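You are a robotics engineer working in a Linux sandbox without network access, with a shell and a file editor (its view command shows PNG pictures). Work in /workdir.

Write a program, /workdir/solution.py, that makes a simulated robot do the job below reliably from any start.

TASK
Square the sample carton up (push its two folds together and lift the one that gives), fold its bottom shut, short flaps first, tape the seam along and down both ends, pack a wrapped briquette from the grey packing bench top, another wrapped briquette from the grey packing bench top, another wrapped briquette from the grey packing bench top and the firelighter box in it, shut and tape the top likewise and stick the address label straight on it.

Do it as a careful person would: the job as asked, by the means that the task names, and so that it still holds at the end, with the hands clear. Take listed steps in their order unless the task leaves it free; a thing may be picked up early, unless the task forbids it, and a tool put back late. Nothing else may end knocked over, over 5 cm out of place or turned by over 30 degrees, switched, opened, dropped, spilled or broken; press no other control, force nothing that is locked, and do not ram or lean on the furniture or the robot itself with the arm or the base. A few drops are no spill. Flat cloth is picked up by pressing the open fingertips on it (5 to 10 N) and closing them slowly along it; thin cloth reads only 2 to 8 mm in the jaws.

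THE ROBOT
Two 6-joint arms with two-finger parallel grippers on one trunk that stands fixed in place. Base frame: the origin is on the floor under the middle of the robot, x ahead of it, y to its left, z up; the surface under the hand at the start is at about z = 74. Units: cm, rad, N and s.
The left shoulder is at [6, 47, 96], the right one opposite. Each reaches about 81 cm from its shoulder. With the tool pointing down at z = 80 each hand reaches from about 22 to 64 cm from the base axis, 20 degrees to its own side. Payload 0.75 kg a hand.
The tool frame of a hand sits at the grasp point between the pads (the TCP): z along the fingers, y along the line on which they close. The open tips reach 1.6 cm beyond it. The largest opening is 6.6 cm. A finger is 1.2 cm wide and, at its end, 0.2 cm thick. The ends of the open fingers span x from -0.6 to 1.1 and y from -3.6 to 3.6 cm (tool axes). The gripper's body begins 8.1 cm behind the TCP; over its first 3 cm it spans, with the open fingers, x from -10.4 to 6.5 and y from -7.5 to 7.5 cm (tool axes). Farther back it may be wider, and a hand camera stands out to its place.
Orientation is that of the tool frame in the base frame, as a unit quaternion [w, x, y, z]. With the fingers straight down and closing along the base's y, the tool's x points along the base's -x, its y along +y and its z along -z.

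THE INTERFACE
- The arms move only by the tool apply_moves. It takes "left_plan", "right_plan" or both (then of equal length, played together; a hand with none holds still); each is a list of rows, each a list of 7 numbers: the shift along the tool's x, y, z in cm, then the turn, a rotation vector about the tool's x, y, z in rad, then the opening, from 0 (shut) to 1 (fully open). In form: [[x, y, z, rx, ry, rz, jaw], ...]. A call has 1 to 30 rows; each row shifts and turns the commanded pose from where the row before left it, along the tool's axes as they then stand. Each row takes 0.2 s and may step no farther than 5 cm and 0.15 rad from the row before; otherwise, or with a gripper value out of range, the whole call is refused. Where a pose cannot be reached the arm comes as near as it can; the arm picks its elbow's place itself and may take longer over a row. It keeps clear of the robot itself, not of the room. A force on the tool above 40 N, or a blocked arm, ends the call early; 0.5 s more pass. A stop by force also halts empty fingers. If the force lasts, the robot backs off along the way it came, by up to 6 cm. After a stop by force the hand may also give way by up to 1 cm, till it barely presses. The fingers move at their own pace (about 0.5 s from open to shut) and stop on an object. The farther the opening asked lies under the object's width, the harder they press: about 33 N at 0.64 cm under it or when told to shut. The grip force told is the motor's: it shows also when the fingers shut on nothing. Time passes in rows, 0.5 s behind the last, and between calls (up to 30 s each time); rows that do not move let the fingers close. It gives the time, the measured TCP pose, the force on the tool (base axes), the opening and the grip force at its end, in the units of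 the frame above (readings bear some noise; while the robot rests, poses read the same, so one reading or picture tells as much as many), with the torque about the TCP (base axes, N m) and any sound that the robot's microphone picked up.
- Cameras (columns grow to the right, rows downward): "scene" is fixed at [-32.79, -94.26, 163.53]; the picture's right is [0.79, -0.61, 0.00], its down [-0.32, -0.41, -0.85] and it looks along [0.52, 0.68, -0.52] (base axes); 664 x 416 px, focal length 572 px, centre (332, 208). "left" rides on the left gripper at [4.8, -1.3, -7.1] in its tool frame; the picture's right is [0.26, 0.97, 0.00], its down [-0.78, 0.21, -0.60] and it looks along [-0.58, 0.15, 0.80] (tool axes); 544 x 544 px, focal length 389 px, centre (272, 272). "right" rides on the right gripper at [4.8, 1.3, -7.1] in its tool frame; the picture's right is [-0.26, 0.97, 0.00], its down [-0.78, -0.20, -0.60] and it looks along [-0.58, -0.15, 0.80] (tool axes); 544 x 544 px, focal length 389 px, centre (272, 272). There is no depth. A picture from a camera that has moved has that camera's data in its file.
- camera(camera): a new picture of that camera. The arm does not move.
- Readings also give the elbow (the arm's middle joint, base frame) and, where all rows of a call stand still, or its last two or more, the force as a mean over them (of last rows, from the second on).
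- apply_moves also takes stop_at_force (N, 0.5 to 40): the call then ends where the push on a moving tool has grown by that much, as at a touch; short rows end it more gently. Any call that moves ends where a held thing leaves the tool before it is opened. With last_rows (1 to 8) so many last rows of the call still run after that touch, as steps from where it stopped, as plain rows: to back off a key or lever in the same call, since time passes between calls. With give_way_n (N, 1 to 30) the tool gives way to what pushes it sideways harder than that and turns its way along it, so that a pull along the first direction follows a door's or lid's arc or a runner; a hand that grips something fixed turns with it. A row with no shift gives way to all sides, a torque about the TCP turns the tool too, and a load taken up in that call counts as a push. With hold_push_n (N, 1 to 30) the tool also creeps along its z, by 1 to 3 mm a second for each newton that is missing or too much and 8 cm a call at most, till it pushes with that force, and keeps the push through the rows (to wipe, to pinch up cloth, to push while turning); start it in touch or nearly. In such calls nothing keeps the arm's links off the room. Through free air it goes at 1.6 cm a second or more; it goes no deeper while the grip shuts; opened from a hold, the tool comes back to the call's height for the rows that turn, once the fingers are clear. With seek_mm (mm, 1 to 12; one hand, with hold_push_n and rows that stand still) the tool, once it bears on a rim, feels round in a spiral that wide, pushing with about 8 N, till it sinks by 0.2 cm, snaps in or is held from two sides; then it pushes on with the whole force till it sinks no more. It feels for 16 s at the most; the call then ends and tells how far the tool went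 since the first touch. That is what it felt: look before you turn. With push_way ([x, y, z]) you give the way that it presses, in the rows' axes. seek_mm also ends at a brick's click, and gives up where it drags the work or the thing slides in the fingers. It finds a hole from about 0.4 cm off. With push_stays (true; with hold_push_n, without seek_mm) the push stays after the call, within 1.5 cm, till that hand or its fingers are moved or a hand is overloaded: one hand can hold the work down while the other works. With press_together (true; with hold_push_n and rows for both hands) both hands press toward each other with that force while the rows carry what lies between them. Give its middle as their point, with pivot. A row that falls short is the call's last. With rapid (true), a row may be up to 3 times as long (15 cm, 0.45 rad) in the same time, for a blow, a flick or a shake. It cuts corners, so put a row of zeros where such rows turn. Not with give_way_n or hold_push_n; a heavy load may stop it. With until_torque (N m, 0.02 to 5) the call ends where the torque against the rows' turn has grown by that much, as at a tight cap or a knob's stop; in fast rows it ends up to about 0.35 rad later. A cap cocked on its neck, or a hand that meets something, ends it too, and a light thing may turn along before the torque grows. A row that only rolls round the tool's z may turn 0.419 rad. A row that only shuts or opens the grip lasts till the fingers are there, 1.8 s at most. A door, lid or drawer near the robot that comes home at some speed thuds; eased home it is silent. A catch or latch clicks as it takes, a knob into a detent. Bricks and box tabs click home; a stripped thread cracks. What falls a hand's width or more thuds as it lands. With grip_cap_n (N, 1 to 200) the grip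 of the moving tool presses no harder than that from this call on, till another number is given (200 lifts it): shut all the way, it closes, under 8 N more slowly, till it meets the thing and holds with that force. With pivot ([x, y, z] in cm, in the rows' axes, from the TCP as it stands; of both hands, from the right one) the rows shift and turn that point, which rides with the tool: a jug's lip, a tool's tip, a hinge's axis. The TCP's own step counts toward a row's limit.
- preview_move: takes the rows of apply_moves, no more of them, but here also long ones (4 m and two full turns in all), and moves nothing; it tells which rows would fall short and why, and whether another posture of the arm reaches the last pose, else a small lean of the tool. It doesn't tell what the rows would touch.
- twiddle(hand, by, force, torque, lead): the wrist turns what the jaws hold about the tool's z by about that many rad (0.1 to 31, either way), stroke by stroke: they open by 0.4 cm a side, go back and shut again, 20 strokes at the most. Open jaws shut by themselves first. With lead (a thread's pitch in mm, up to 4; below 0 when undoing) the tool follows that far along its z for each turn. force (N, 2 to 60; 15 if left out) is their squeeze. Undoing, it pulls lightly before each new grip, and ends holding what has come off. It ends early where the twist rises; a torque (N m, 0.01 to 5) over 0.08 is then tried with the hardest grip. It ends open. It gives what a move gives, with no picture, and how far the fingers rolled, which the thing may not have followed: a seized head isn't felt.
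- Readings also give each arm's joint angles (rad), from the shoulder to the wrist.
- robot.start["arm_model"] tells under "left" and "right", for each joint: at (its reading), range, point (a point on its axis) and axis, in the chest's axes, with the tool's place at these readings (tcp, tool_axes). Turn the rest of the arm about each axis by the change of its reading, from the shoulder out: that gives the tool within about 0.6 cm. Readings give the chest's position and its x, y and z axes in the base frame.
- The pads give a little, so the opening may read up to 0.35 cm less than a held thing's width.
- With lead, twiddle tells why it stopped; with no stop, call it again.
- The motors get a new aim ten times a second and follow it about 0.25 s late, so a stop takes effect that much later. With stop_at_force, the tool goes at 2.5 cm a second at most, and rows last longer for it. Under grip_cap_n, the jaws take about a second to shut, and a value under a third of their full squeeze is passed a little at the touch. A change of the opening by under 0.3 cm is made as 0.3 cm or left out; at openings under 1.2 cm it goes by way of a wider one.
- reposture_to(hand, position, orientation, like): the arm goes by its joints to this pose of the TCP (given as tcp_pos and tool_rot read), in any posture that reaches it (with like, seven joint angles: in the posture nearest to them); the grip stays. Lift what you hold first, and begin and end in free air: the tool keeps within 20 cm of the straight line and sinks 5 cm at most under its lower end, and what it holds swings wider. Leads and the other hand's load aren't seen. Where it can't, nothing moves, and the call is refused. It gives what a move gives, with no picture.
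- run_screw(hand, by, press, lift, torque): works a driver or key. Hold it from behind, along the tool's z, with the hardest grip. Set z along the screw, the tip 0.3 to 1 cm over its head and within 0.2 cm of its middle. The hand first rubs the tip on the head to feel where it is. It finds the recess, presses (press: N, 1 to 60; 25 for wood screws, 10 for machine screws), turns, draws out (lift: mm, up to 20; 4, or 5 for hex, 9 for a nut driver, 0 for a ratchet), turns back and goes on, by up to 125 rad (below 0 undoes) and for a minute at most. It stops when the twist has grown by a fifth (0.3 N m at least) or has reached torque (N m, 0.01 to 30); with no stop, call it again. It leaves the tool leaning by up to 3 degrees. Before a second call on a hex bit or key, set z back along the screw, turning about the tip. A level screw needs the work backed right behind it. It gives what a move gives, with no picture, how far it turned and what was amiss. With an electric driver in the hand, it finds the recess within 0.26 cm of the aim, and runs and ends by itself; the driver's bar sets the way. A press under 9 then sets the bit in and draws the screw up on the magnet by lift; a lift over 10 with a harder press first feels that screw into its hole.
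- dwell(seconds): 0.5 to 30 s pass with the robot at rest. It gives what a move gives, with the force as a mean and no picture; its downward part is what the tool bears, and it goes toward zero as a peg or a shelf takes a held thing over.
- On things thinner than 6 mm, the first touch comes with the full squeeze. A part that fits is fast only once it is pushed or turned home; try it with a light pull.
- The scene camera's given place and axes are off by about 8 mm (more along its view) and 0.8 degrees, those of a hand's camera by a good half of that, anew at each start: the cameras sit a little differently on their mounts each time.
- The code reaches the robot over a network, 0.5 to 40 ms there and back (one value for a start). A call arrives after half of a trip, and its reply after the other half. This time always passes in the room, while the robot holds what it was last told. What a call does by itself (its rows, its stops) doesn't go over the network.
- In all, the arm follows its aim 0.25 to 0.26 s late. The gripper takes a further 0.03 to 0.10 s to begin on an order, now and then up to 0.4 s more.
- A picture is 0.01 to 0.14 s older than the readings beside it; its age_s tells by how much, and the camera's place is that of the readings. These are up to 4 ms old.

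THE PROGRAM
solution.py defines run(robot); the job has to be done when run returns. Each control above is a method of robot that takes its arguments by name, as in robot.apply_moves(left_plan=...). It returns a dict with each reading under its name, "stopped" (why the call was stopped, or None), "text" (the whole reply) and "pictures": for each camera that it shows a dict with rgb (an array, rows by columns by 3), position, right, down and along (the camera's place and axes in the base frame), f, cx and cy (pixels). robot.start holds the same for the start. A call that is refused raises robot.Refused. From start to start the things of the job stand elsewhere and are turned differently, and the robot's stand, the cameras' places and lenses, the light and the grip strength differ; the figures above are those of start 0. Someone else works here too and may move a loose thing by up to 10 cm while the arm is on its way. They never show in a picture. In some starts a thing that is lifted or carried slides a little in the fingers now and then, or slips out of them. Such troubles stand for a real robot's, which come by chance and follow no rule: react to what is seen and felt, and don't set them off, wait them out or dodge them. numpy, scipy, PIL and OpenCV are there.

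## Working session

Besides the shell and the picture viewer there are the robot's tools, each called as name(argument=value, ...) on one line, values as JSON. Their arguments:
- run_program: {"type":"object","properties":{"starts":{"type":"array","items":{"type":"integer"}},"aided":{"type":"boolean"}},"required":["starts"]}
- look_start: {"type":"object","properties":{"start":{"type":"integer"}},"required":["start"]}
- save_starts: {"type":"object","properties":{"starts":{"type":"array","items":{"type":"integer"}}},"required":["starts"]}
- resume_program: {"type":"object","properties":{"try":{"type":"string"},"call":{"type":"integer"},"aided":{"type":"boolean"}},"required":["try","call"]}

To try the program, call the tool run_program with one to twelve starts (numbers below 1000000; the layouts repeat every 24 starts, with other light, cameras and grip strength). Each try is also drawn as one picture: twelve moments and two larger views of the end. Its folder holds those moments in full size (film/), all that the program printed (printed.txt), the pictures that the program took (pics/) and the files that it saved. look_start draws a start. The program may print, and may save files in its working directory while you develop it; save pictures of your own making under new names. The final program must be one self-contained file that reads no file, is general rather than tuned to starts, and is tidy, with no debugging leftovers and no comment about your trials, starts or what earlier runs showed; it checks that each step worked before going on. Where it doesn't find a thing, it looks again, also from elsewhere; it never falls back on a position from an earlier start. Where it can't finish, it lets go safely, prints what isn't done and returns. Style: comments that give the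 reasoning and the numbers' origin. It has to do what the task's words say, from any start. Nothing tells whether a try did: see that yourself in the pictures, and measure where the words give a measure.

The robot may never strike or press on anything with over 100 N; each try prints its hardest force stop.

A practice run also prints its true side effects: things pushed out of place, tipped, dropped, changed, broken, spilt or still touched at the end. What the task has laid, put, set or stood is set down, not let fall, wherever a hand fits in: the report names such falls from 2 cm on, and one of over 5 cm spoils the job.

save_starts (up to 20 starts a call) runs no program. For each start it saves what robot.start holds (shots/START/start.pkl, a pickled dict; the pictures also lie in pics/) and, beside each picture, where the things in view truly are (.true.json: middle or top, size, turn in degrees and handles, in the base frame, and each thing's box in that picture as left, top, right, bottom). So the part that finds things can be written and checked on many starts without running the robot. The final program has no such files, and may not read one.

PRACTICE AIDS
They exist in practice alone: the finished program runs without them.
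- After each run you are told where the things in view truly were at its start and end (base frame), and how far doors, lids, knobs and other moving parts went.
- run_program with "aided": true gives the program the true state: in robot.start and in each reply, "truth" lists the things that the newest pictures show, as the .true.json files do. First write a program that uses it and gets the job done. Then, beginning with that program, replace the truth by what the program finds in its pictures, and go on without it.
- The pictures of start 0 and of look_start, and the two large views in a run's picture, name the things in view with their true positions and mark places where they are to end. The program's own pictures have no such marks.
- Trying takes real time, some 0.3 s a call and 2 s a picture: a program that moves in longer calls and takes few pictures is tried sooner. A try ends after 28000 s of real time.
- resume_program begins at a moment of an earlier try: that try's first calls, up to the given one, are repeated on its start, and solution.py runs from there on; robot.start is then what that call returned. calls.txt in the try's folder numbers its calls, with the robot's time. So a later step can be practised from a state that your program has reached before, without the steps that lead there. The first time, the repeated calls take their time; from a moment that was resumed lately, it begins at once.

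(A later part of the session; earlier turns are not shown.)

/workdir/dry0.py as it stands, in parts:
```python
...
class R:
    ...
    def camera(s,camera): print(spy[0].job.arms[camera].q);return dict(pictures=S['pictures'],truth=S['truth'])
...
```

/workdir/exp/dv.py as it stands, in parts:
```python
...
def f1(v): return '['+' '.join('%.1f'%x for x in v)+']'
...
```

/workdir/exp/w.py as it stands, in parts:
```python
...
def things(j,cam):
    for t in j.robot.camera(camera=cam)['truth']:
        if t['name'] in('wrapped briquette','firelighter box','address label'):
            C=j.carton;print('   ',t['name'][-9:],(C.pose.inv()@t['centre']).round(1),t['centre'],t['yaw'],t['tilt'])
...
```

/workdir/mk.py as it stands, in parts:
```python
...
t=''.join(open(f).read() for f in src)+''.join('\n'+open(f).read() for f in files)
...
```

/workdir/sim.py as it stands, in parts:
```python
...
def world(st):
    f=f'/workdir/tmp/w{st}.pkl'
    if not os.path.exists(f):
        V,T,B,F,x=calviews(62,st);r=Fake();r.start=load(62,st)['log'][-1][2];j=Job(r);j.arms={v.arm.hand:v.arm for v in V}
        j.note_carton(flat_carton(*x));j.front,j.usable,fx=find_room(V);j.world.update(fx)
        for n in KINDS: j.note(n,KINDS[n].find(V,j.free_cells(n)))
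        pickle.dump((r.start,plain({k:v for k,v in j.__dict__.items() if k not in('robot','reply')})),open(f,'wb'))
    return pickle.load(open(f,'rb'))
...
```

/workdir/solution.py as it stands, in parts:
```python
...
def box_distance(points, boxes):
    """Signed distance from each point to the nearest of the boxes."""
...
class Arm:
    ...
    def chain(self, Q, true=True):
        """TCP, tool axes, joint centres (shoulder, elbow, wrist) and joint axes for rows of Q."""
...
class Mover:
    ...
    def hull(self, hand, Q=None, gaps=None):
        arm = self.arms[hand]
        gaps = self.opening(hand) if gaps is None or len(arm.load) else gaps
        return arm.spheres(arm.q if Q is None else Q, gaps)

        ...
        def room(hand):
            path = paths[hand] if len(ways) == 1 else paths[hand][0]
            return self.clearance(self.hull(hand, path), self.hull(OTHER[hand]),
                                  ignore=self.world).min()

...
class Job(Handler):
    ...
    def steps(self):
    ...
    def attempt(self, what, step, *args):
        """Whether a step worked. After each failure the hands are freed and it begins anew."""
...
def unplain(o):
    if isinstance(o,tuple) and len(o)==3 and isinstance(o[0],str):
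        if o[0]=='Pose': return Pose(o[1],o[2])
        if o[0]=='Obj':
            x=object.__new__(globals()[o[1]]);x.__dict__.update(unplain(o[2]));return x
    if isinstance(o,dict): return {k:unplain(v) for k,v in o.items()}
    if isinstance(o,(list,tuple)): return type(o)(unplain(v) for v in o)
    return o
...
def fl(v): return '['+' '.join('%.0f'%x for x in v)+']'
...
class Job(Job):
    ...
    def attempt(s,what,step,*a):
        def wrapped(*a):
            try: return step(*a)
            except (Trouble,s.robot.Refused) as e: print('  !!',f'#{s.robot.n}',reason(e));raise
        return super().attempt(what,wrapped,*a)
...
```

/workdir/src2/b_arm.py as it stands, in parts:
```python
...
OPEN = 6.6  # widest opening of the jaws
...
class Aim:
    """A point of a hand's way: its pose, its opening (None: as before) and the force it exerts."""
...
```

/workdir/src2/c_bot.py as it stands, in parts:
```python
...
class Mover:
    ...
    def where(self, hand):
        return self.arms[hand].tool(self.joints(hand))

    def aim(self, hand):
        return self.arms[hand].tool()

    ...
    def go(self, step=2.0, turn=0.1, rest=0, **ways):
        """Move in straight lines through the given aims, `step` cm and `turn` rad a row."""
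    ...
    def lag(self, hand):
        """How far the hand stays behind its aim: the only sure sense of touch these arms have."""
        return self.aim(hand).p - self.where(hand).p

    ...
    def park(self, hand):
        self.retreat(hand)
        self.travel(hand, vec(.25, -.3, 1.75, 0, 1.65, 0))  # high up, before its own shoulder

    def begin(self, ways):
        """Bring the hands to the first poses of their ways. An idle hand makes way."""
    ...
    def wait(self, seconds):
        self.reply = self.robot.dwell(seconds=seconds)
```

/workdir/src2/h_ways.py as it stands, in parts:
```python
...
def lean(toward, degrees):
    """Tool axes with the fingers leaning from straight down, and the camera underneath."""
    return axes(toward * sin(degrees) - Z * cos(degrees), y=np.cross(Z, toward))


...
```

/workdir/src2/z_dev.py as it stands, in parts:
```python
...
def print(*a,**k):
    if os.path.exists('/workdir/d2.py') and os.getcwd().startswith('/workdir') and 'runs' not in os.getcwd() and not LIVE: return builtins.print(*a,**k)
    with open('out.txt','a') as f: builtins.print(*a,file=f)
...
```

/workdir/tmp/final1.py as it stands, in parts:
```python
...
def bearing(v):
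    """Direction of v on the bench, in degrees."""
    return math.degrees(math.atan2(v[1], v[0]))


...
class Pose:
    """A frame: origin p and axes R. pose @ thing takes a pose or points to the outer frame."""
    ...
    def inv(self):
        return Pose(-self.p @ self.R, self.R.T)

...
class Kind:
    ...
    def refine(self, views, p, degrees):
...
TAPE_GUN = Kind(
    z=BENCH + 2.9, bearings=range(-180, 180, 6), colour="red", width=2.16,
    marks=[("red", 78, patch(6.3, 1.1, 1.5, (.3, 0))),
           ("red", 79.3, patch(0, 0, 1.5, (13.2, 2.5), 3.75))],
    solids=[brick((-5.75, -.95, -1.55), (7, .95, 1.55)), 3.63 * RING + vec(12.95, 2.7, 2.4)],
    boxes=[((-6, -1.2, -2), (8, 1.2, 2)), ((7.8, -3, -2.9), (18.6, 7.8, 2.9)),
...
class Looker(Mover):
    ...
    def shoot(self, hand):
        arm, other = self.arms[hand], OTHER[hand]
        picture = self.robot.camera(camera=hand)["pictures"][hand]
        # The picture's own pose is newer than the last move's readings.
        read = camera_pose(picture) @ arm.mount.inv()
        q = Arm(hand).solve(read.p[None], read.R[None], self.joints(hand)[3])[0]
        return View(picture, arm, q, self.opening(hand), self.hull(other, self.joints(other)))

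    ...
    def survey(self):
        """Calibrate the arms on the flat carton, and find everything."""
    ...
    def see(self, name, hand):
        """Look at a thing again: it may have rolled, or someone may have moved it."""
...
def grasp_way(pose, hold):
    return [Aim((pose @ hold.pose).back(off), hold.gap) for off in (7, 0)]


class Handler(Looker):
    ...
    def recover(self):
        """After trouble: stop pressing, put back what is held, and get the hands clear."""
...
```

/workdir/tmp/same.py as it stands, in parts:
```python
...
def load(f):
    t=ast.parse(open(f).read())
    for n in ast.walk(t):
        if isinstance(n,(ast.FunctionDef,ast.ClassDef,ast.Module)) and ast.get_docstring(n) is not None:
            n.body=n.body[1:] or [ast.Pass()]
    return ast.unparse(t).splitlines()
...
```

```bash
cd /workdir && cat show.py; ls runs/105_start211/pics | sed -n 1,200p | paste -sd' ' | cut -c1-1500; grep -n "==" runs/105_start211/out.txt | head -20; grep -n -i "gun" runs/056_start18/solution.py | tail -30 | cut -c1-220
```

```text
import sys
from dev import *
# show.py run[:start] cam cols scale [call numbers]
a=sys.argv[1].split(':');L=load(int(a[0]),'start'+a[1] if len(a)>1 else '');cams=sys.argv[2];crop=None;sel=sys.argv[5:]
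if sel and sel[0].startswith('c='): crop=list(map(int,sel[0][2:].split(',')));sel=sel[1:]
def ok(n): return not sel or any((int(s.split('-')[0])<=n<=int(s.split('-')[-1])) for s in sel)
P=[p for p in L['pics'] if p['cam'][0] in cams and ok(p['n'])]
sheet([p['rgb'] if not crop else p['rgb'][crop[1]:crop[3],crop[0]:crop[2]] for p in P],int(sys.argv[3]),'a.png',float(sys.argv[4]),['%d%s'%(p['n'],p['cam'][0]) for p in P])
000_left.json 000_left.png 000_right.json 000_right.png 000_scene.json 000_scene.png 007_left.json 007_left.png 010_left.json 010_left.png 014_left.json 014_left.png 019_right.json 019_right.png 022_right.json 022_right.png 026_right.json 026_right.png 031_right.json 031_right.png 034_right.json 034_right.png 038_right.json 038_right.png 043_right.json 043_right.png 047_right.json 047_right.png 050_right.json 050_right.png 054_right.json 054_right.png 061_left.json 061_left.png 066_left.json 066_left.png 070_left.json 070_left.png 074_left.json 074_left.png 079_left.json 079_left.png 084_left.json 084_left.png 089_left.json 089_left.png 093_right.json 093_right.png 098_left.json 098_left.png 1002_right.json 1002_right.png 1007_left.json 1007_left.png 1010_left.json 1010_left.png 1013_left.json 1013_left.png 1016_left.json 1016_left.png 1019_left.json 1019_left.png 101_right.json 101_right.png 1022_left.json 1022_left.png 1025_left.json 1025_left.png 1028_left.json 1028_left.png 1031_left.json 1031_left.png 1035_left.json 1035_left.png 1038_left.json 1038_left.png 1041_left.json 1041_left.png 1044_left.json 1044_left.png 1048_right.json 1048_right.png 1051_right.json 1051_right.png 1054_right.json 1054_right.png 1057_left.json 1057_left.png 105_right.json 105_right.png 1060_left.json 1060_left.png 1063_left.json 1063_left.png 1067_right.json 1067_right.png 1070_right.json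 1070_right.png 1073_right.json 1073_right.png 1078_left.json 1078_left.png 1081_left.json 1081_left.png 10
1:== 0 find the things @0 t=0.0
2:== 1 make room @72 t=127.1
5:== 2 square the carton @92 t=165.4
8:== 3 fold the bottom's short flaps @111 t=208.7
14:== 4 fold the bottom's long flaps @149 t=311.8
18:== 5 tack the bottom shut @214 t=461.6
31:== 6 tape the bottom @256 t=552.8
44:== 7 turn the carton over and open its top @303 t=678.0
50:== 8 pack the first briquette @353 t=774.5
54:== 9 pack the second briquette @397 t=861.3
58:== 10 pack the third briquette @440 t=944.6
62:== 11 pack the firelighter box @483 t=1026.4
66:== 12 fold the top's short flaps @525 t=1100.0
70:== 13 fold the top's long flaps @565 t=1268.6
74:== 14 tack the top shut @642 t=1433.2
584:def gun_boxes(gun):
585:    return [block(gun, (-6, -1.2, -2), (8, 1.2, 2)), block(gun, (7.8, -3, -2.9), (18.6, 7.8, 2.9)),
586:            block(gun, (17, -4.9, -2.9), (24.3, 2, 2.6))]
664:GUN=flat((27,43.6),10,76.9)
668:    j.world.update(gun=gun_boxes(GUN),feeder=feeder_boxes(flat((47.1,-14.5),0)),leaflet=leaflet_boxes(flat((59.7,14),0)),
700:HOLD=Pose((GU,0,0),axes(-Z,x=-X))   # tool in gun frame
702:def takegun(j,h='left',gun=GUN):
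703:    g=gun@HOLD
705:    j.world.pop('gun',None)
744:def gunaim(c,tilt,d=Y,F=(0,0,0)):
747:def gunload():
751:    # true pose of the gun in the tool frame
752:    t=j.robot.truth.get('red tape gun')
757:def gunaim2(G,c,tilt,d,F=(0,0,0)):
840:    C=j.carton;d=C.pose.x*np.sign(C.pose.x[1]);return gunaim2(j.G,C.pose.p+d*s+Z*(5.25+1.15+up)+side*np.cross(Z,d),tilt,d,F)
842:    C=j.carton;d=C.pose.x*np.sign(C.pose.x[1]);v=j.robot.verbose;t=j.robot.fresh.get('red tape gun');G=j.G
856:def gunaim2(G,c,tilt,d,F=(0,0,0)):
908:    g=GUN@HOLD;goto(j,'left',g+Z*8,5.5)
910:    j.go(left=g,step=1.5,rest=2);j.grip('left',0);j.world.pop('gun')
911:    j.go(left=j.aim('left')+Z*8);j.arms['left'].load=gunload();angles(j,'left');j.robot.verbose=V;j.G=inhand(j)
924:    goto(j,'left',g+Z*8);j.go(left=g+.2*Z,step=1.5);j.grip('left',5.5);j.arms['left'].load=np.zeros((0,4));j.go(left=g+Z*8);j.world['gun']=gun_boxes(GUN)
927:STATE=pickle.loads(b'\x80\x04\x95\xd4"\x00\x00\x00\x00\x00\x00M\n\x02}\x94(\x8c\x04arms\x94}\x94(\x8c\x04left\x94\x8c\x03Obj\x94\x8c\x03Arm\x94}\x94(\x8c\x04hand\x94h\x03\x8c\x04side\x94G?\xf0\x00\x00\x00\x00\x00\x00
```

```bash
cd /workdir && ./py show.py 105:211 lr 3 .8 226-227 236 669 714 818 914; ls *.png tmp/a.png; grep -n "^HOLD\|^GU=\|GU *=" runs/05*/solution.py runs/06[0-2]*/solution.py | cut -c1-150
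```

```text
tmp/a.png
runs/050_start18/solution.py:699:GU=5.
runs/050_start18/solution.py:700:HOLD=Pose((GU,0,0),axes(-Z,x=-X))   # tool in gun frame
runs/050_start18/solution.py:836:HOLD=Pose((6.3,0,.8),axes((sin(15),0,-cos(15)),x=-X))
runs/050_start18/solution.py:847:HOLD=Pose((6.,0,1.),axes((sin(3),0,-cos(3)),x=X))
runs/051_start18/solution.py:699:GU=5.
runs/051_start18/solution.py:700:HOLD=Pose((GU,0,0),axes(-Z,x=-X))   # tool in gun frame
runs/051_start18/solution.py:836:HOLD=Pose((6.3,0,.8),axes((sin(15),0,-cos(15)),x=-X))
runs/051_start18/solution.py:847:HOLD=Pose((6.,0,1.),axes((sin(3),0,-cos(3)),x=X))
runs/052_start18/solution.py:699:GU=5.
runs/052_start18/solution.py:700:HOLD=Pose((GU,0,0),axes(-Z,x=-X))   # tool in gun frame
runs/052_start18/solution.py:836:HOLD=Pose((6.3,0,.8),axes((sin(15),0,-cos(15)),x=-X))
runs/052_start18/solution.py:847:HOLD=Pose((6.,0,1.),axes((sin(3),0,-cos(3)),x=X))
runs/053_start18/solution.py:699:GU=5.
runs/053_start18/solution.py:700:HOLD=Pose((GU,0,0),axes(-Z,x=-X))   # tool in gun frame
runs/053_start18/solution.py:836:HOLD=Pose((6.3,0,.8),axes((sin(15),0,-cos(15)),x=-X))
runs/053_start18/solution.py:847:HOLD=Pose((6.,0,1.),axes((sin(3),0,-cos(3)),x=X))
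runs/054_start18/solution.py:699:GU=5.
runs/054_start18/solution.py:700:HOLD=Pose((GU,0,0),axes(-Z,x=-X))   # tool in gun frame
runs/054_start18/solution.py:836:HOLD=Pose((6.3,0,.8),axes((sin(15),0,-cos(15)),x=-X))
runs/054_start18/solution.py:847:HOLD=Pose((6.,0,1.),axes((sin(3),0,-cos(3)),x=X))
runs/055_start18/solution.py:699:GU=5.
runs/055_start18/solution.py:700:HOLD=Pose((GU,0,0),axes(-Z,x=-X))   # tool in gun frame
runs/055_start18/solution.py:836:HOLD=Pose((6.3,0,.8),axes((sin(15),0,-cos(15)),x=-X))
runs/055_start18/solution.py:847:HOLD=Pose((6.,0,1.),axes((sin(3),0,-cos(3)),x=X))
runs/056_start18/solution.py:699:GU=5.
runs/056_start18/solution.py:700:HOLD=Pose((GU,0,0),axes(-Z,x=-X))   # tool in gun frame
runs/056_start18/solution.py:836:HOLD=Pose((6.3,0,.8),axes((sin(15),0,-cos(15)),x=-X))
runs/056_start18/solution.py:847:HOLD=Pose((6.,0,1.),axes((sin(3),0,-cos(3)),x=X))
runs/057_start18/solution.py:699:GU=5.
runs/057_start18/solution.py:700:HOLD=Pose((GU,0,0),axes(-Z,x=-X))   # tool in gun frame
runs/057_start18/solution.py:836:HOLD=Pose((6.3,0,.8),axes((sin(15),0,-cos(15)),x=-X))
runs/057_start18/solution.py:847:HOLD=Pose((6.,0,1.),axes((sin(3),0,-cos(3)),x=X))
runs/058_start18/solution.py:699:GU=5.
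runs/058_start18/solution.py:700:HOLD=Pose((GU,0,0),axes(-Z,x=-X))   # tool in gun frame
runs/058_start18/solution.py:836:HOLD=Pose((6.3,0,.8),axes((sin(15),0,-cos(15)),x=-X))
runs/058_start18/solution.py:847:HOLD=Pose((6.,0,1.),axes((sin(3),0,-cos(3)),x=X))
runs/059_start18/solution.py:699:GU=5.
runs/059_start18/solution.py:700:HOLD=Pose((GU,0,0),axes(-Z,x=-X))   # tool in gun frame
runs/059_start18/solution.py:836:HOLD=Pose((6.3,0,.8),axes((sin(15),0,-cos(15)),x=-X))
runs/059_start18/solution.py:847:HOLD=Pose((6.,0,1.),axes((sin(3),0,-cos(3)),x=X))
runs/060_start18/solution.py:699:GU=5.
runs/060_start18/solution.py:700:HOLD=Pose((GU,0,0),axes(-Z,x=-X))   # tool in gun frame
runs/060_start18/solution.py:836:HOLD=Pose((6.3,0,.8),axes((sin(15),0,-cos(15)),x=-X))
runs/060_start18/solution.py:847:HOLD=Pose((6.,0,1.),axes((sin(3),0,-cos(3)),x=X))
runs/061_start18/solution.py:699:GU=5.
runs/061_start18/solution.py:700:HOLD=Pose((GU,0,0),axes(-Z,x=-X))   # tool in gun frame
runs/061_start18/solution.py:836:HOLD=Pose((6.3,0,.8),axes((sin(15),0,-cos(15)),x=-X))
runs/061_start18/solution.py:847:HOLD=Pose((6.,0,1.),axes((sin(3),0,-cos(3)),x=X))
runs/062_start24/solution.py:699:GU=5.
runs/062_start24/solution.py:700:HOLD=Pose((GU,0,0),axes(-Z,x=-X))   # tool in gun frame
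runs/062_start24/solution.py:836:HOLD=Pose((6.3,0,.8),axes((sin(15),0,-cos(15)),x=-X))
runs/062_start24/solution.py:847:HOLD=Pose((6.,0,1.),axes((sin(3),0,-cos(3)),x=X))
runs/062_start25/solution.py:699:GU=5.
runs/062_start25/solution.py:700:HOLD=Pose((GU,0,0),axes(-Z,x=-X))   # tool in gun frame
runs/062_start25/solution.py:836:HOLD=Pose((6.3,0,.8),axes((sin(15),0,-cos(15)),x=-X))
runs/062_start25/solution.py:847:HOLD=Pose((6.,0,1.),axes((sin(3),0,-cos(3)),x=X))
runs/062_start26/solution.py:699:GU=5.
runs/062_start26/solution.py:700:HOLD=Pose((GU,0,0),axes(-Z,x=-X))   # tool in gun frame
runs/062_start26/solution.py:836:HOLD=Pose((6.3,0,.8),axes((sin(15),0,-cos(15)),x=-X))
runs/062_start26/solution.py:847:HOLD=Pose((6.,0,1.),axes((sin(3),0,-cos(3)),x=X))
runs/062_start27/solution.py:699:GU=5.
runs/062_start27/solution.py:700:HOLD=Pose((GU,0,0),axes(-Z,x=-X))   # tool in gun frame
runs/062_start27/solution.py:836:HOLD=Pose((6.3,0,.8),axes((sin(15),0,-cos(15)),x=-X))
runs/062_start27/solution.py:847:HOLD=Pose((6.,0,1.),axes((sin(3),0,-cos(3)),x=X))
runs/062_start28/solution.py:699:GU=5.
runs/062_start28/solution.py:700:HOLD=Pose((GU,0,0),axes(-Z,x=-X))   # tool in gun frame
runs/062_start28/solution.py:836:HOLD=Pose((6.3,0,.8),axes((sin(15),0,-cos(15)),x=-X))
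runs/062_start28/solution.py:847:HOLD=Pose((6.,0,1.),axes((sin(3),0,-cos(3)),x=X))
runs/062_start30/solution.py:699:GU=5.
runs/062_start30/solution.py:700:HOLD=Pose((GU,0,0),axes(-Z,x=-X))   # tool in gun frame
runs/062_start30/solution.py:836:HOLD=Pose((6.3,0,.8),axes((sin(15),0,-cos(15)),x=-X))
runs/062_start30/solution.py:847:HOLD=Pose((6.,0,1.),axes((sin(3),0,-cos(3)),x=X))
runs/062_start31/solution.py:699:GU=5.
runs/062_start31/solution.py:700:HOLD=Pose((GU,0,0),axes(-Z,x=-X))   # tool in gun frame
runs/062_start31/solution.py:836:HOLD=Pose((6.3,0,.8),axes((sin(15),0,-cos(15)),x=-X))
runs/062_start31/solution.py:847:HOLD=Pose((6.,0,1.),axes((sin(3),0,-cos(3)),x=X))
runs/062_start33/solution.py:699:GU=5.
runs/062_start33/solution.py:700:HOLD=Pose((GU,0,0),axes(-Z,x=-X))   # tool in gun frame
runs/062_start33/solution.py:836:HOLD=Pose((6.3,0,.8),axes((sin(15),0,-cos(15)),x=-X))
runs/062_start33/solution.py:847:HOLD=Pose((6.,0,1.),axes((sin(3),0,-cos(3)),x=X))
runs/062_start39/solution.py:699:GU=5.
runs/062_start39/solution.py:700:HOLD=Pose((GU,0,0),axes(-Z,x=-X))   # tool in gun frame
runs/062_start39/solution.py:836:HOLD=Pose((6.3,0,.8),axes((sin(15),0,-cos(15)),x=-X))
runs/062_start39/solution.py:847:HOLD=Pose((6.,0,1.),axes((sin(3),0,-cos(3)),x=X))
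runs/062_start44/solution.py:699:GU=5.
runs/062_start44/solution.py:700:HOLD=Pose((GU,0,0),axes(-Z,x=-X))   # tool in gun frame
runs/062_start44/solution.py:836:HOLD=Pose((6.3,0,.8),axes((sin(15),0,-cos(15)),x=-X))
runs/062_start44/solution.py:847:HOLD=Pose((6.,0,1.),axes((sin(3),0,-cos(3)),x=X))ls: cannot access '*.png': No such file or directory
```

View /workdir/tmp/a.png

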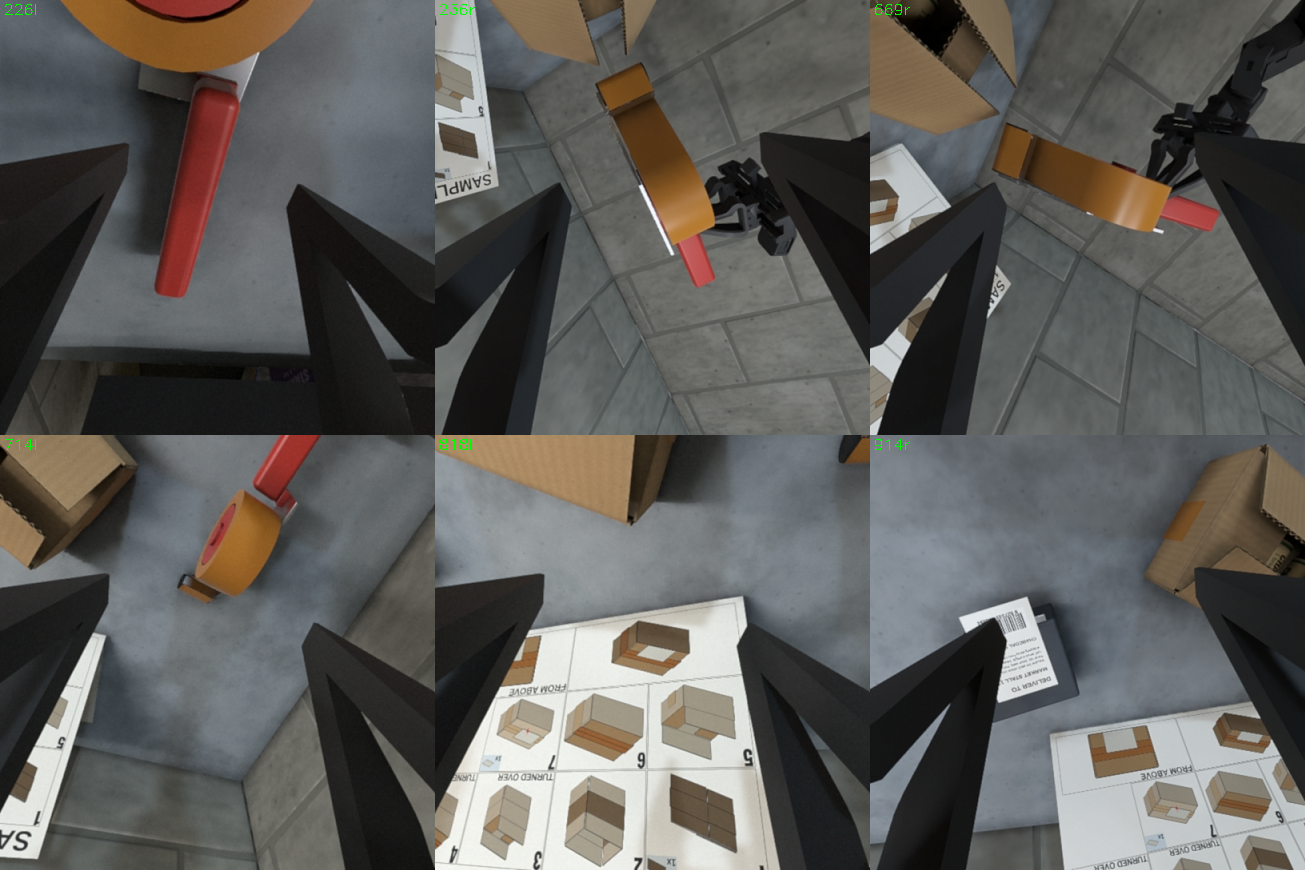

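```bash
cd /workdir && cat m mk.py; cat exp/o.py; cat > exp/o.py <<'E'
def main(j):
    s=j.robot;s.verbose=False;j.loud=0
    j.survey();j.park('right');home=j.things['tape gun']
    for x,z,d in ((6,1,-3),(5.6,0,-3),(5.4,-.5,-3),(6.1,0,-13),(6.5,0,-23),(5.8,.5,-3),(6.5,-.5,-23),(6,1,-3)):
      try:
        j.see('tape gun','left');P=j.things['tape gun'];hold=Aim(Pose((x,0,z),lean(-X,d)),5.5)
        w=grasp_way(P,hold);j.begin({'left':w});j.wait(.5)
        P=TAPE_GUN.refine([j.shoot('left')],P.p,bearing(P.x))[0];w=grasp_way(P,hold)
        j.go(step=1.5,rest=3,left=w);lag=j.lag('left')
        j.reply=s.apply_moves(left_plan=[[0]*7]*6,grip_cap_n=200);j.arms['left'].gap=0
        def tr():
            s.camera(camera='scene');t=s.fresh.get('red tape gun')
            if not t: s.camera(camera='left');t=s.fresh.get('red tape gun')
            W=j.where('left');a,b=W.inv()@t['handles'][0],W.inv()@t['centre']
            return np.degrees(np.arctan2((b-a)[2],abs((b-a)[0]))),a
        a0,h0=tr()
        j.go(step=.7,rest=3,left=j.aim('left')+4*Z);o=f'{x} {z} {d} lag {f1(lag)} handle {f1(h0)} :'
        for cap in (200,28,24,21,18,15,12,9):
            j.reply=s.apply_moves(left_plan=[[0]*7]*8,grip_cap_n=cap);a=tr()[0]-a0
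            o+=' F%.0f/%.1f'%(j.reply['left_gripper_force'],a)
            if abs(a)>6: break
        print(o)
        j.go(step=.7,rest=2,left=Aim(w[1].pose,0))
        j.reply=s.apply_moves(left_plan=[[0]*6+[.7]]*4,grip_cap_n=200);j.arms['left'].gap=.7*OPEN
        j.go(left=w[0])
      except Trouble as e: print(x,z,d,e);j.recover()
E
./m
```

```text
#!/bin/bash
cd /workdir; python3 mk.py exp/dv.py exp/o.py "$@"
import sys,pickle,glob,os
# mk.py [final] exp/x.py [run[:start] call]
a=sys.argv[1:];files=[x for x in a if x.endswith('.py')];rest=[x for x in a if not x.endswith('.py') and x!='final']
src=sorted(glob.glob('/workdir/src2/*.py'))
if 'final' in a: src=[s for s in src if 'z_dev' not in s]
t=''.join(open(f).read() for f in src)+''.join('\n'+open(f).read() for f in files)
if rest:
    r=rest[0].split(':');d=glob.glob(f'/workdir/runs/{int(r[0]):03d}_start{r[1] if len(r)>1 else "*"}')[0]
    st=pickle.load(open(d+'/log.pkl','rb'))['states'][int(rest[1])]
    t+=f'\nSTATE=pickle.loads({pickle.dumps((int(rest[1]),st))!r})\n'
open('/workdir/solution.py','w').write(t)
ATTEMPTS=4
```

run_program(starts=[207], aided=true)

```text
start 207: the program ran to its end; ended at 397 s after 223 calls; force stops 0; side effects: none; picture: runs/106_start207/film.png
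truly, at the start (base frame, cm): wrapped briquette middle [36.4, -0.7, 75.9], turned 89.0 degrees; sample carton inside top [30.0, 36.5, 81.8], turned -90.0 degrees; wrapped briquette middle [27.0, -3.9, 75.9], turned 2.0 degrees; wrapped briquette middle [33.4, -11.8, 75.9], turned 172.0 degrees; firelighter box middle [47.0, -18.7, 75.5], turned 122.0 degrees; address label middle [44.5, 0.5, 81.5], turned -90.0 degrees; sample carton back wall middle [34.5, 21.5, 75.1], turned to 178.0 degrees (shut 90.0, open 0.0); sample carton back top flap middle [43.4, 21.5, 75.1], turned to 0.0 degrees (shut 90.0, open 0.0); sample carton front top flap middle [43.4, 36.5, 74.2], turned to 0.0 degrees (shut 90.0, open 0.0); sample carton left wall middle [34.5, 40.0, 74.8], turned to 2.0 degrees (shut 90.0, open 0.0); sample carton left top flap middle [43.0, 40.0, 74.8], turned to 0.0 degrees (shut 90.0, open 0.0); sample carton right wall middle [34.5, 18.0, 74.4], turned to 2.0 degrees (shut 90.0, open 0.0); sample carton back bottom flap middle [25.6, 21.5, 75.1], turned to 0.0 degrees (shut 90.0, open 0.0); sample carton front bottom flap middle [25.6, 36.5, 74.2], turned to 0.0 degrees (shut 90.0, open 0.0); sample carton left bottom flap middle [26.0, 40.0, 74.8], turned to 0.0 degrees (shut 90.0, open 0.0); sample carton right bottom flap middle [26.0, 18.0, 74.4], turned to -0.0 degrees (shut 90.0, open 0.0)
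truly, at the end (base frame, cm): sample carton middle [34.5, 36.5, 74.2], turned -90.0 degrees; wrapped briquette middle [36.4, -0.7, 75.9], turned 89.0 degrees; sample carton inside top [30.0, 36.5, 81.8], turned -90.0 degrees; wrapped briquette middle [27.0, -3.9, 75.9], turned 2.0 degrees; wrapped briquette middle [33.4, -11.8, 75.9], turned 172.0 degrees; firelighter box middle [47.0, -18.7, 75.5], turned 122.0 degrees; address label middle [44.5, 0.5, 81.5], turned -90.0 degrees; red tape gun middle [36.4, 60.2, 76.9], turned 8.0 degrees; sample carton left wall middle [34.5, 40.0, 74.8], turned to 2.0 degrees (shut 90.0, open 0.0); sample carton left bottom flap middle [26.0, 40.0, 74.8], turned to 0.0 degrees (shut 90.0, open 0.0); sample carton left top flap middle [43.0, 40.0, 74.8], turned to 0.0 degrees (shut 90.0, open 0.0); sample carton front bottom flap middle [25.6, 36.5, 74.2], turned to 0.0 degrees (shut 90.0, open 0.0); sample carton front top flap middle [43.4, 36.5, 74.2], turned to 0.0 degrees (shut 90.0, open 0.0); grate middle [39.0, -43.2, 74.8], turned 0.0 degrees; narrow clay tile middle [51.9, -45.5, 79.0], turned -90.0 degrees; sample carton back wall middle [34.5, 21.5, 75.1], turned to 178.0 degrees (shut 90.0, open 0.0)
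truly, parts that move: sample carton back wall turns from 90 (shut) to 0 (open) degrees: 178 at the start, 178 to 178 on the way, 178 at the end; sample carton back top flap turns from 90 (shut) to 0 (open) degrees: 0 at the start, 0 to 0 on the way, 0 at the end; sample carton front top flap turns from 90 (shut) to 0 (open) degrees: 0 at the start, 0 to 0 on the way, 0 at the end; sample carton left wall turns from 90 (shut) to 0 (open) degrees: 2 at the start, 2 to 2 on the way, 2 at the end; sample carton left top flap turns from 90 (shut) to 0 (open) degrees: 0 at the start, 0 to 0 on the way, 0 at the end; sample carton right wall turns from 90 (shut) to 0 (open) degrees: 2 at the start, 2 to 2 on the way, 2 at the end; sample carton back bottom flap turns from 90 (shut) to 0 (open) degrees: 0 at the start, 0 to 0 on the way, 0 at the end; sample carton front bottom flap turns from 90 (shut) to 0 (open) degrees: 0 at the start, 0 to 0 on the way, 0 at the end
```

```bash
cd /workdir && cat runs/106_start207/out.txt
```

```text
6 1 -3 lag [-0.1 0.2 0.1] handle [-6.5 -0.2 0.6] : F33/0.6 F33/0.7 F20/12.4
5.6 0 -3 lag [-0.1 0.1 -0.0] handle [-6.1 -0.1 -0.3] : F33/1.1 F33/0.6 F20/12.5
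5.4 -0.5 -3 lag [0.0 0.3 0.1] handle [-6.1 -0.1 -0.9] : F33/11.9
6.1 0 -13 lag [-0.1 0.1 -0.1] handle [-6.6 -0.1 -1.4] : F33/-0.0 F33/0.0 F20/12.9
6.5 0 -23 lag [-0.1 0.0 -0.1] handle [-6.3 -0.2 -2.6] : F33/0.9 F33/0.9 F21/13.2
5.8 0.5 -3 lag [0.1 0.2 -0.1] handle [-6.3 -0.1 0.3] : F33/1.2 F33/0.6 F20/12.7
6.5 -0.5 -23 lag [0.0 0.1 -0.1] handle [-6.2 -0.2 -3.0] : F33/4.1 F33/4.1 F20/13.5
6 1 -3 lag [-0.1 0.1 -0.1] handle [-6.5 -0.0 0.8] : F32/0.6 F33/0.6 F21/13.2
```

```bash
cd /workdir && cat d2.py | head -60; cat dry.py | head -90; cat fz.py
```

```text
import glob,pickle,sys,json
from PIL import Image,ImageDraw
for _f in sorted(glob.glob('/workdir/src2/*.py'))+['/workdir/exp/dv.py']: exec(compile(open(_f).read(),_f,'exec'))
def load(run,st='*'):
    return pickle.load(open(glob.glob(f'/workdir/runs/{int(run):03d}_start{st}')[0]+'/log.pkl','rb'))
def sheet(ims,cols,name='a.png',scale=1.,labels=None):
    ims=[cv2.resize(np.ascontiguousarray(i),None,fx=scale,fy=scale,interpolation=cv2.INTER_AREA if scale<1 else cv2.INTER_CUBIC) for i in ims]
    h=max(i.shape[0] for i in ims);w=max(i.shape[1] for i in ims);S=np.zeros((h*-(-len(ims)//cols),w*cols,3),np.uint8)
    for k,i in enumerate(ims):
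        if i.ndim==2: i=np.dstack([i]*3)
        if labels: cv2.putText(i,str(labels[k]),(3,14),0,.5,(0,255,0),1)
        S[k//cols*h:k//cols*h+i.shape[0],k%cols*w:k%cols*w+i.shape[1]]=i
    Image.fromarray(S).save('/workdir/tmp/'+name)
class Fake:
    class Refused(Exception): pass
def jobat(run,call,st='*'):
    L=load(run,st);r=Fake();r.start=[x[2] for x in L['log'] if x[0]<=call][-1]
    j=object.__new__(globals().get('Job',Mover));Mover.__init__(j,r);j.__dict__.update(unplain(L['states'][call]));return j
def mkviews(run,st,j=None,sel=None):
    L=load(run,st);V=[]
    arms=j.arms if j else unplain(L['states'][max(L['states'])])['arms']
    for p in L['pics']:
        h=p['cam']
        if h=='scene' or (sel and not sel(p)): continue
        r=p['read'];q=lambda h:np.delete(r[h+'_joint angles'],2);o=OTHER[h]
        if arms[h].camera is None: arms[h].camera=arms[h].tool(q(h),False).inv()@Pose(p['position'],axes(p['along'],x=p['right']))
        v=View(p,arms[h],q(h),r[h+'_finger_gap'],arms[o].spheres(q(o),r[o+'_finger_gap']));v.truth=p['truth'];v.n=p['n'];v.pic=p;V.append(v)
    return V
def masked(v):
    im=v.rgb.copy();im[cv2.morphologyEx(v.free,cv2.MORPH_GRADIENT,np.ones((3,3)))>0]=(0,255,0);return np.clip(im,0,255).astype(np.uint8)
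def prep(V):
    arms=[[v.arm for v in V if v.arm.hand==h][0] for h in HANDS]
    for a in arms:
        a.mount=a.camera;T=np.hstack([v.tones()[:2,v.free>0][:,::50] for v in V[:6] if v.arm is a]);a.cast=np.median(T[:,T[0]<np.median(T[0])],1)
    return arms
def truths(V):
    T={};B={}
    for v in V:
        for t in v.truth or []:
            if t['name']=='wrapped briquette': B[tuple(t['centre'])]=t
            else: T[t['name'].replace('sample carton ','')]=t
    return T,list(B.values())
def draw(v,solids,im=None,col=(255,0,255)):
    im=masked(v) if im is None else im
    for s in solids: cv2.polylines(im,[cv2.convexHull(np.int32((v.project(s)*8).round()))],True,col,1,cv2.LINE_AA,3)
    return im
def calviews(run,st):
    import os
    f=f'/workdir/tmp/cv{run}_{st}.pkl';V=mkviews(run,st);arms=prep(V)
    for v in V:
        T=Pose(v.pic['position'],axes(v.pic['along'],x=v.pic['right']))@v.arm.mount.inv();v.q=v.arm.solve(T.p[None],T.R[None],v.q[3])[0];v.place()
    if os.path.exists(f):
        A,x=pickle.load(open(f,'rb'))
        for a,b in zip(arms,unplain(A)): a.__dict__.update(b.__dict__)
        for v in V: v.place();v.mask()
    else:
        x=calibrate(arms,V,find_flat_carton(V[:6]))[0];pickle.dump((plain(arms),x),open(f,'wb'))
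    T,B=truths(V);C=truecarton(T);F=flat(x[:2],x[2],0)@flat(C.pose.p,bearing(C.pose.x),0).inv()
    return V,T,B,F,x[:3]
def ortho(V,frame,a,b,res=.1):
# dry.py RUN CALL : run solution.py against an ideal robot that shows the truth as of that call
import sys,runpy,pickle,glob,os,numpy as np
r=sys.argv[1].split(':');L=pickle.load(open(glob.glob(f'/workdir/runs/{int(r[0]):03d}_start{r[1] if len(r)>1 else "*"}')[0]+'/log.pkl','rb'));N=int(sys.argv[2])
G={'__name__':'sol'};exec(compile(open('/workdir/solution.py').read(),'solution.py','exec'),G);os.chdir('/workdir/tmp')
spy=[]
old=G['Spy'].__init__
def init(s,r): old(s,r);s.verbose=False;spy.append(s)
G['Spy'].__init__=init
oa=G['angles']
def ang(j,*c):
    T={}
    for k in c: j.robot.camera(camera=k);T.update(j.robot.fresh)
    j.robot.last=T
G['angles']=ang
class R:
    class Refused(Exception): pass
    start=[x[2] for x in L['log'] if x[0]<=N][-1]
    def camera(s,camera):
        p=([p for p in L['pics'] if p['n']<=N and p['cam']==camera] or L['pics'])[-1];return dict(pictures={camera:p},truth=p['truth'])
    def any(s,**kw):
        j=spy[0].job;o=dict(s.start);o['stopped']=None
        for h,a in j.arms.items():
            o[h+'_joint angles']=np.insert(a.q,2,0);o[h+'_finger_gap']=a.gap
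            for row in kw.get(h+'_plan',[]): assert np.linalg.norm(row[:3])<=5 and np.linalg.norm(row[3:6])<=.15,row
        return o
    apply_moves=dwell=reposture_to=any
G['run'](R());print('dry ok',spy[0].n)
# fuzzed dry run: fz.py SEED0 SEED1
src=open('/workdir/sim.py').read().split("for st in sys.argv")[0];exec(src)
WS=[24,25,26,27,28,53,30,31,56,33,58,59,60,61,39,64,65,67,44,69,70,71,86,90,105]
class Fuzz(Ideal):
    drag=Job.drag;shift=Job.shift;choose_spot=Job.choose_spot
    def see_carton(s):
        c=s.carton
        if c.skew>9: s.carton=c.moved(vec(*G.normal(0,.45,2),0),G.normal(0,1.8))
        else: s.carton=c.moved(vec(*G.normal(0,.2,2),0),G.normal(0,.5))
        return Looker.see_carton(s)
    def attempt(s,what,step,*a):
        for n in range(5):
            s.slack=min(.4*n,1)
            try: step(*a);return True
            except Trouble as e:
                print('  trouble',what,':',e)
                try: s.recover()
                except Trouble as e: print('  recover',e)
        print('FAIL',what);return False
for seed in (range(int(sys.argv[1]),int(sys.argv[2])) if len(sys.argv)==3 else map(int,sys.argv[1].split(','))):
    st=WS[seed%25];G=np.random.default_rng(seed)
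    print('#### seed',seed,'layout',st%24);r=R();r.start,S=world(st);j=Fuzz(r);j.__dict__.update(unplain(S));j.k=1
    for a in j.arms.values(): a.offset=np.radians(G.normal(0,[.4,.15,.2,1.2,.6,1.8]))
    for n,p in list(j.things.items()): j.note(n,flat(p.p+vec(*G.normal(0,.2,2),0),bearing(p.x)+G.normal(0,.7),p.p[2]))
    try: main(j)
    except Exception as e:
        import traceback;print('FAIL',traceback.format_exc()[-600:])
    sys.stdout.flush()
```

```bash
cd /workdir && cat > rp.py <<'E'
# rp.py RUN:S FROM A B : replay the run's own program on its logged replies, show rows with the gun between calls A..B
import sys,pickle,glob,os,numpy as np,builtins
r=sys.argv[1].split(':');d=glob.glob(f'/workdir/runs/{int(r[0]):03d}_start{r[1]}')[0];L=pickle.load(open(d+'/log.pkl','rb'));A,B=map(int,sys.argv[2:4])
import re
N=max(int(x) for x in re.findall(r'@(\d+)',open(d+'/out.txt').read()) if int(x)<A)
exec(compile(open(d+'/solution.py').read(),'s','exec'));print=builtins.print
rep={n:x for n,_,x in L['log']};pics={p['n']:p for p in L['pics']}
class End(BaseException): pass
class R:
    class Refused(Exception): pass
    start=rep[max(n for n in rep if n<=N)];n=N;fresh={};pics=[]
    def camera(s,camera): s.n+=1;return dict(pictures={camera:pics[s.n]})
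    def any(s,**kw):
        s.n+=1
        if s.n>B: raise End
        return rep[s.n]
    apply_moves=dwell=reposture_to=any
class J(Job):
    loud=0
    def play(s,paths,rest=0):
        if s.robot.n+1>=A and 'left' in paths and 'left' in s.held:
            a=s.arms['left'];Q=np.array(paths['left'][0]);P,Rr=a.chain(Q)[:2];c,rad=s.hull('left',Q);k=len(a.load)
            print('call',s.robot.n+1,len(Q),'rows')
            for i in range(0,len(Q),2):
                g=Pose(P[i],Rr[i])@a.load[:,:3] if k else P[i:i+1];room={n:(box_distance(g,b)-(a.load[:,3] if k else 0)).min() for n,b in s.world.items()};m=min(room,key=room.get)
                print('  ',i+1,fl(P[i]),'down',f1(-Rr[i,2]),m,'%.1f'%room[m],f1(Q[i]))
        return super().play(paths,rest)
j=J(R());j.__dict__.update(unplain(L['states'][N]));j.loud=0
try:
    for st in j.steps()[j.k:]: j.attempt(*st)
except End: pass
E
./py rp.py 105:211 663 667; ./py rp.py 105:192 287 289
```

```text
call 663 29 rows
   1 [42 52 78] down [-0.1 -0.0 1.0] bench -0.7 [-0.2 0.4 2.1 0.1 0.7 2.8]
   3 [42 52 79] down [-0.1 -0.1 1.0] bench -0.6 [-0.2 0.4 2.0 0.3 0.8 2.5]
   5 [42 51 79] down [-0.0 -0.2 1.0] bench -0.4 [-0.3 0.4 2.0 0.4 0.9 2.4]
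   7 [42 51 80] down [-0.0 -0.4 0.9] bench -0.1 [-0.3 0.4 1.9 0.5 1.0 2.2]
   9 [42 51 81] down [-0.0 -0.5 0.9] bench 0.1 [-0.4 0.5 1.9 0.5 1.2 2.2]
   11 [42 51 81] down [-0.0 -0.6 0.8] bench 0.3 [-0.4 0.5 1.8 0.5 1.3 2.1]
   13 [41 51 82] down [-0.0 -0.7 0.7] bench 0.5 [-0.4 0.6 1.7 0.6 1.5 2.0]
   15 [41 51 82] down [-0.0 -0.8 0.6] bench 0.6 [-0.4 0.7 1.6 0.6 1.6 2.0]
   17 [41 50 83] down [-0.0 -0.8 0.5] bench 0.6 [-0.4 0.8 1.5 0.6 1.7 2.0]
   19 [41 50 83] down [-0.0 -0.9 0.4] bench 0.6 [-0.4 0.8 1.5 0.6 1.9 2.0]
   21 [41 50 85] down [-0.0 -0.9 0.4] bench 2.6 [-0.4 0.8 1.5 0.6 1.9 2.0]
   23 [41 50 87] down [-0.0 -0.9 0.4] bench 4.6 [-0.4 0.8 1.5 0.6 1.9 2.0]
   25 [41 50 89] down [-0.0 -0.9 0.4] bench 6.6 [-0.4 0.7 1.5 0.7 2.0 2.1]
   27 [41 50 91] down [-0.0 -0.9 0.4] bench 8.6 [-0.4 0.7 1.5 0.7 2.0 2.1]
   29 [41 50 93] down [-0.0 -0.9 0.4] bench 10.6 [-0.4 0.6 1.4 0.7 2.0 2.1]
call 664 49 rows
   1 [41 49 93] down [-0.0 -0.9 0.4] carton 11.1 [-0.4 0.6 1.5 0.7 2.1 2.1]
   3 [40 46 96] down [-0.2 -0.9 0.5] carton 7.9 [-0.3 0.5 1.5 0.6 2.1 2.0]
   5 [39 44 98] down [-0.2 -0.8 0.5] carton 6.5 [-0.2 0.5 1.5 0.6 2.1 1.9]
   7 [38 39 99] down [-0.4 -0.8 0.5] carton 5.2 [-0.1 0.3 1.6 0.7 2.0 1.8]
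   9 [35 33 101] down [-0.5 -0.7 0.5] carton 7.0 [-0.0 0.1 1.9 0.9 1.7 1.8]
   11 [31 27 101] down [-0.6 -0.6 0.5] carton 9.0 [0.1 -0.0 2.1 1.0 1.5 1.7]
   13 [31 27 102] down [-0.7 -0.5 0.5] carton 9.3 [0.1 -0.1 2.2 1.1 1.5 1.7]
   15 [35 26 103] down [-0.7 -0.4 0.6] carton 7.6 [0.1 -0.1 2.1 1.1 1.3 1.7]
   17 [39 26 107] down [-0.8 -0.2 0.6] carton 7.4 [0.1 -0.2 2.0 1.0 1.2 1.8]
   19 [43 27 111] down [-0.8 -0.0 0.5] carton 10.6 [0.2 -0.2 1.9 1.0 1.0 1.8]
   21 [46 28 116] down [-0.9 0.2 0.4] carton 15.5 [0.2 -0.2 1.8 1.0 0.8 1.8]
   23 [47 29 122] down [-0.9 0.3 0.3] room 21.4 [0.2 -0.3 1.8 1.0 0.7 1.8]
   25 [48 30 127] down [-0.9 0.3 0.2] room 21.8 [0.2 -0.3 1.7 1.0 0.6 1.8]
   27 [48 31 126] down [-0.8 0.5 0.2] room 22.0 [0.2 -0.3 1.7 0.9 0.5 1.7]
   29 [48 33 124] down [-0.7 0.7 0.3] room 22.5 [0.2 -0.3 1.8 0.8 0.5 1.6]
   31 [48 34 123] down [-0.5 0.8 0.3] room 23.0 [0.2 -0.3 1.8 0.7 0.5 1.5]
   33 [48 36 121] down [-0.3 0.9 0.3] room 23.4 [0.2 -0.4 1.9 0.5 0.4 1.4]
   35 [48 37 120] down [-0.0 1.0 0.3] room 23.4 [0.1 -0.4 1.9 0.4 0.4 1.2]
   37 [48 39 120] down [0.2 0.9 0.3] carton 21.8 [0.1 -0.4 2.0 0.3 0.3 1.1]
   39 [48 40 119] down [0.4 0.9 0.3] carton 17.1 [0.1 -0.4 2.0 0.2 0.3 1.0]
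   41 [47 41 118] down [0.6 0.7 0.3] carton 13.3 [0.1 -0.4 2.1 0.0 0.3 0.8]
   43 [47 41 117] down [0.7 0.7 0.3] carton 12.1 [0.1 -0.5 2.1 -0.0 0.2 0.8]
   45 [46 40 115] down [0.8 0.6 0.2] carton 8.6 [0.1 -0.5 2.3 -0.2 -0.1 0.9]
   47 [44 37 112] down [0.9 0.5 0.1] carton 4.7 [0.2 -0.5 2.4 -0.4 -0.3 0.9]
   49 [41 34 109] down [0.9 0.5 0.0] carton 2.1 [0.2 -0.5 2.6 -0.5 -0.5 0.9]
call 666 2 rows
   1 [41 34 109] down [0.9 0.5 0.0] carton 2.1 [0.2 -0.5 2.6 -0.5 -0.5 0.9]
call 289 28 rows
   1 [50 50 117] down [0.7 0.7 0.0] carton 12.6 [-0.5 -0.2 2.0 -1.4 -1.1 2.0]
   3 [52 54 116] down [0.5 0.8 0.0] carton 15.4 [-0.5 -0.1 2.0 -1.3 -0.9 2.1]
   5 [54 58 115] down [0.4 0.9 0.0] carton 18.6 [-0.5 -0.1 2.0 -1.2 -0.8 2.2]
   7 [55 62 114] down [0.3 1.0 0.1] room 20.0 [-0.5 -0.0 2.0 -1.1 -0.6 2.3]
   9 [56 65 112] down [0.1 1.0 0.1] room 16.0 [-0.5 0.0 2.0 -1.0 -0.5 2.3]
   11 [56 69 109] down [-0.0 1.0 0.2] room 12.9 [-0.5 0.0 1.9 -0.9 -0.3 2.4]
   13 [55 71 106] down [-0.2 0.9 0.3] room 10.8 [-0.5 0.1 1.9 -0.8 -0.2 2.5]
   15 [54 73 103] down [-0.3 0.8 0.5] room 9.9 [-0.5 0.1 1.9 -0.7 -0.0 2.5]
   17 [53 75 99] down [-0.3 0.7 0.6] room 10.1 [-0.5 0.2 1.9 -0.6 0.1 2.6]
   19 [51 75 96] down [-0.4 0.6 0.7] room 11.4 [-0.5 0.2 1.8 -0.5 0.3 2.7]
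   21 [49 75 93] down [-0.4 0.5 0.8] room 11.7 [-0.5 0.3 1.8 -0.4 0.4 2.7]
   23 [47 74 90] down [-0.3 0.3 0.9] bench 10.4 [-0.5 0.3 1.8 -0.2 0.6 2.8]
   25 [45 72 87] down [-0.2 0.2 1.0] bench 8.9 [-0.5 0.3 1.8 -0.1 0.7 2.9]
   27 [44 69 85] down [-0.1 0.0 1.0] bench 7.5 [-0.5 0.4 1.8 -0.0 0.9 2.9]
  !! #289  < wrapped tape stand recover put follow begin travel play play>
Trying to tape the bottom: stopped in row 18 (left hand): the held thing left the tool; the commanded pose is now the measured one.
```

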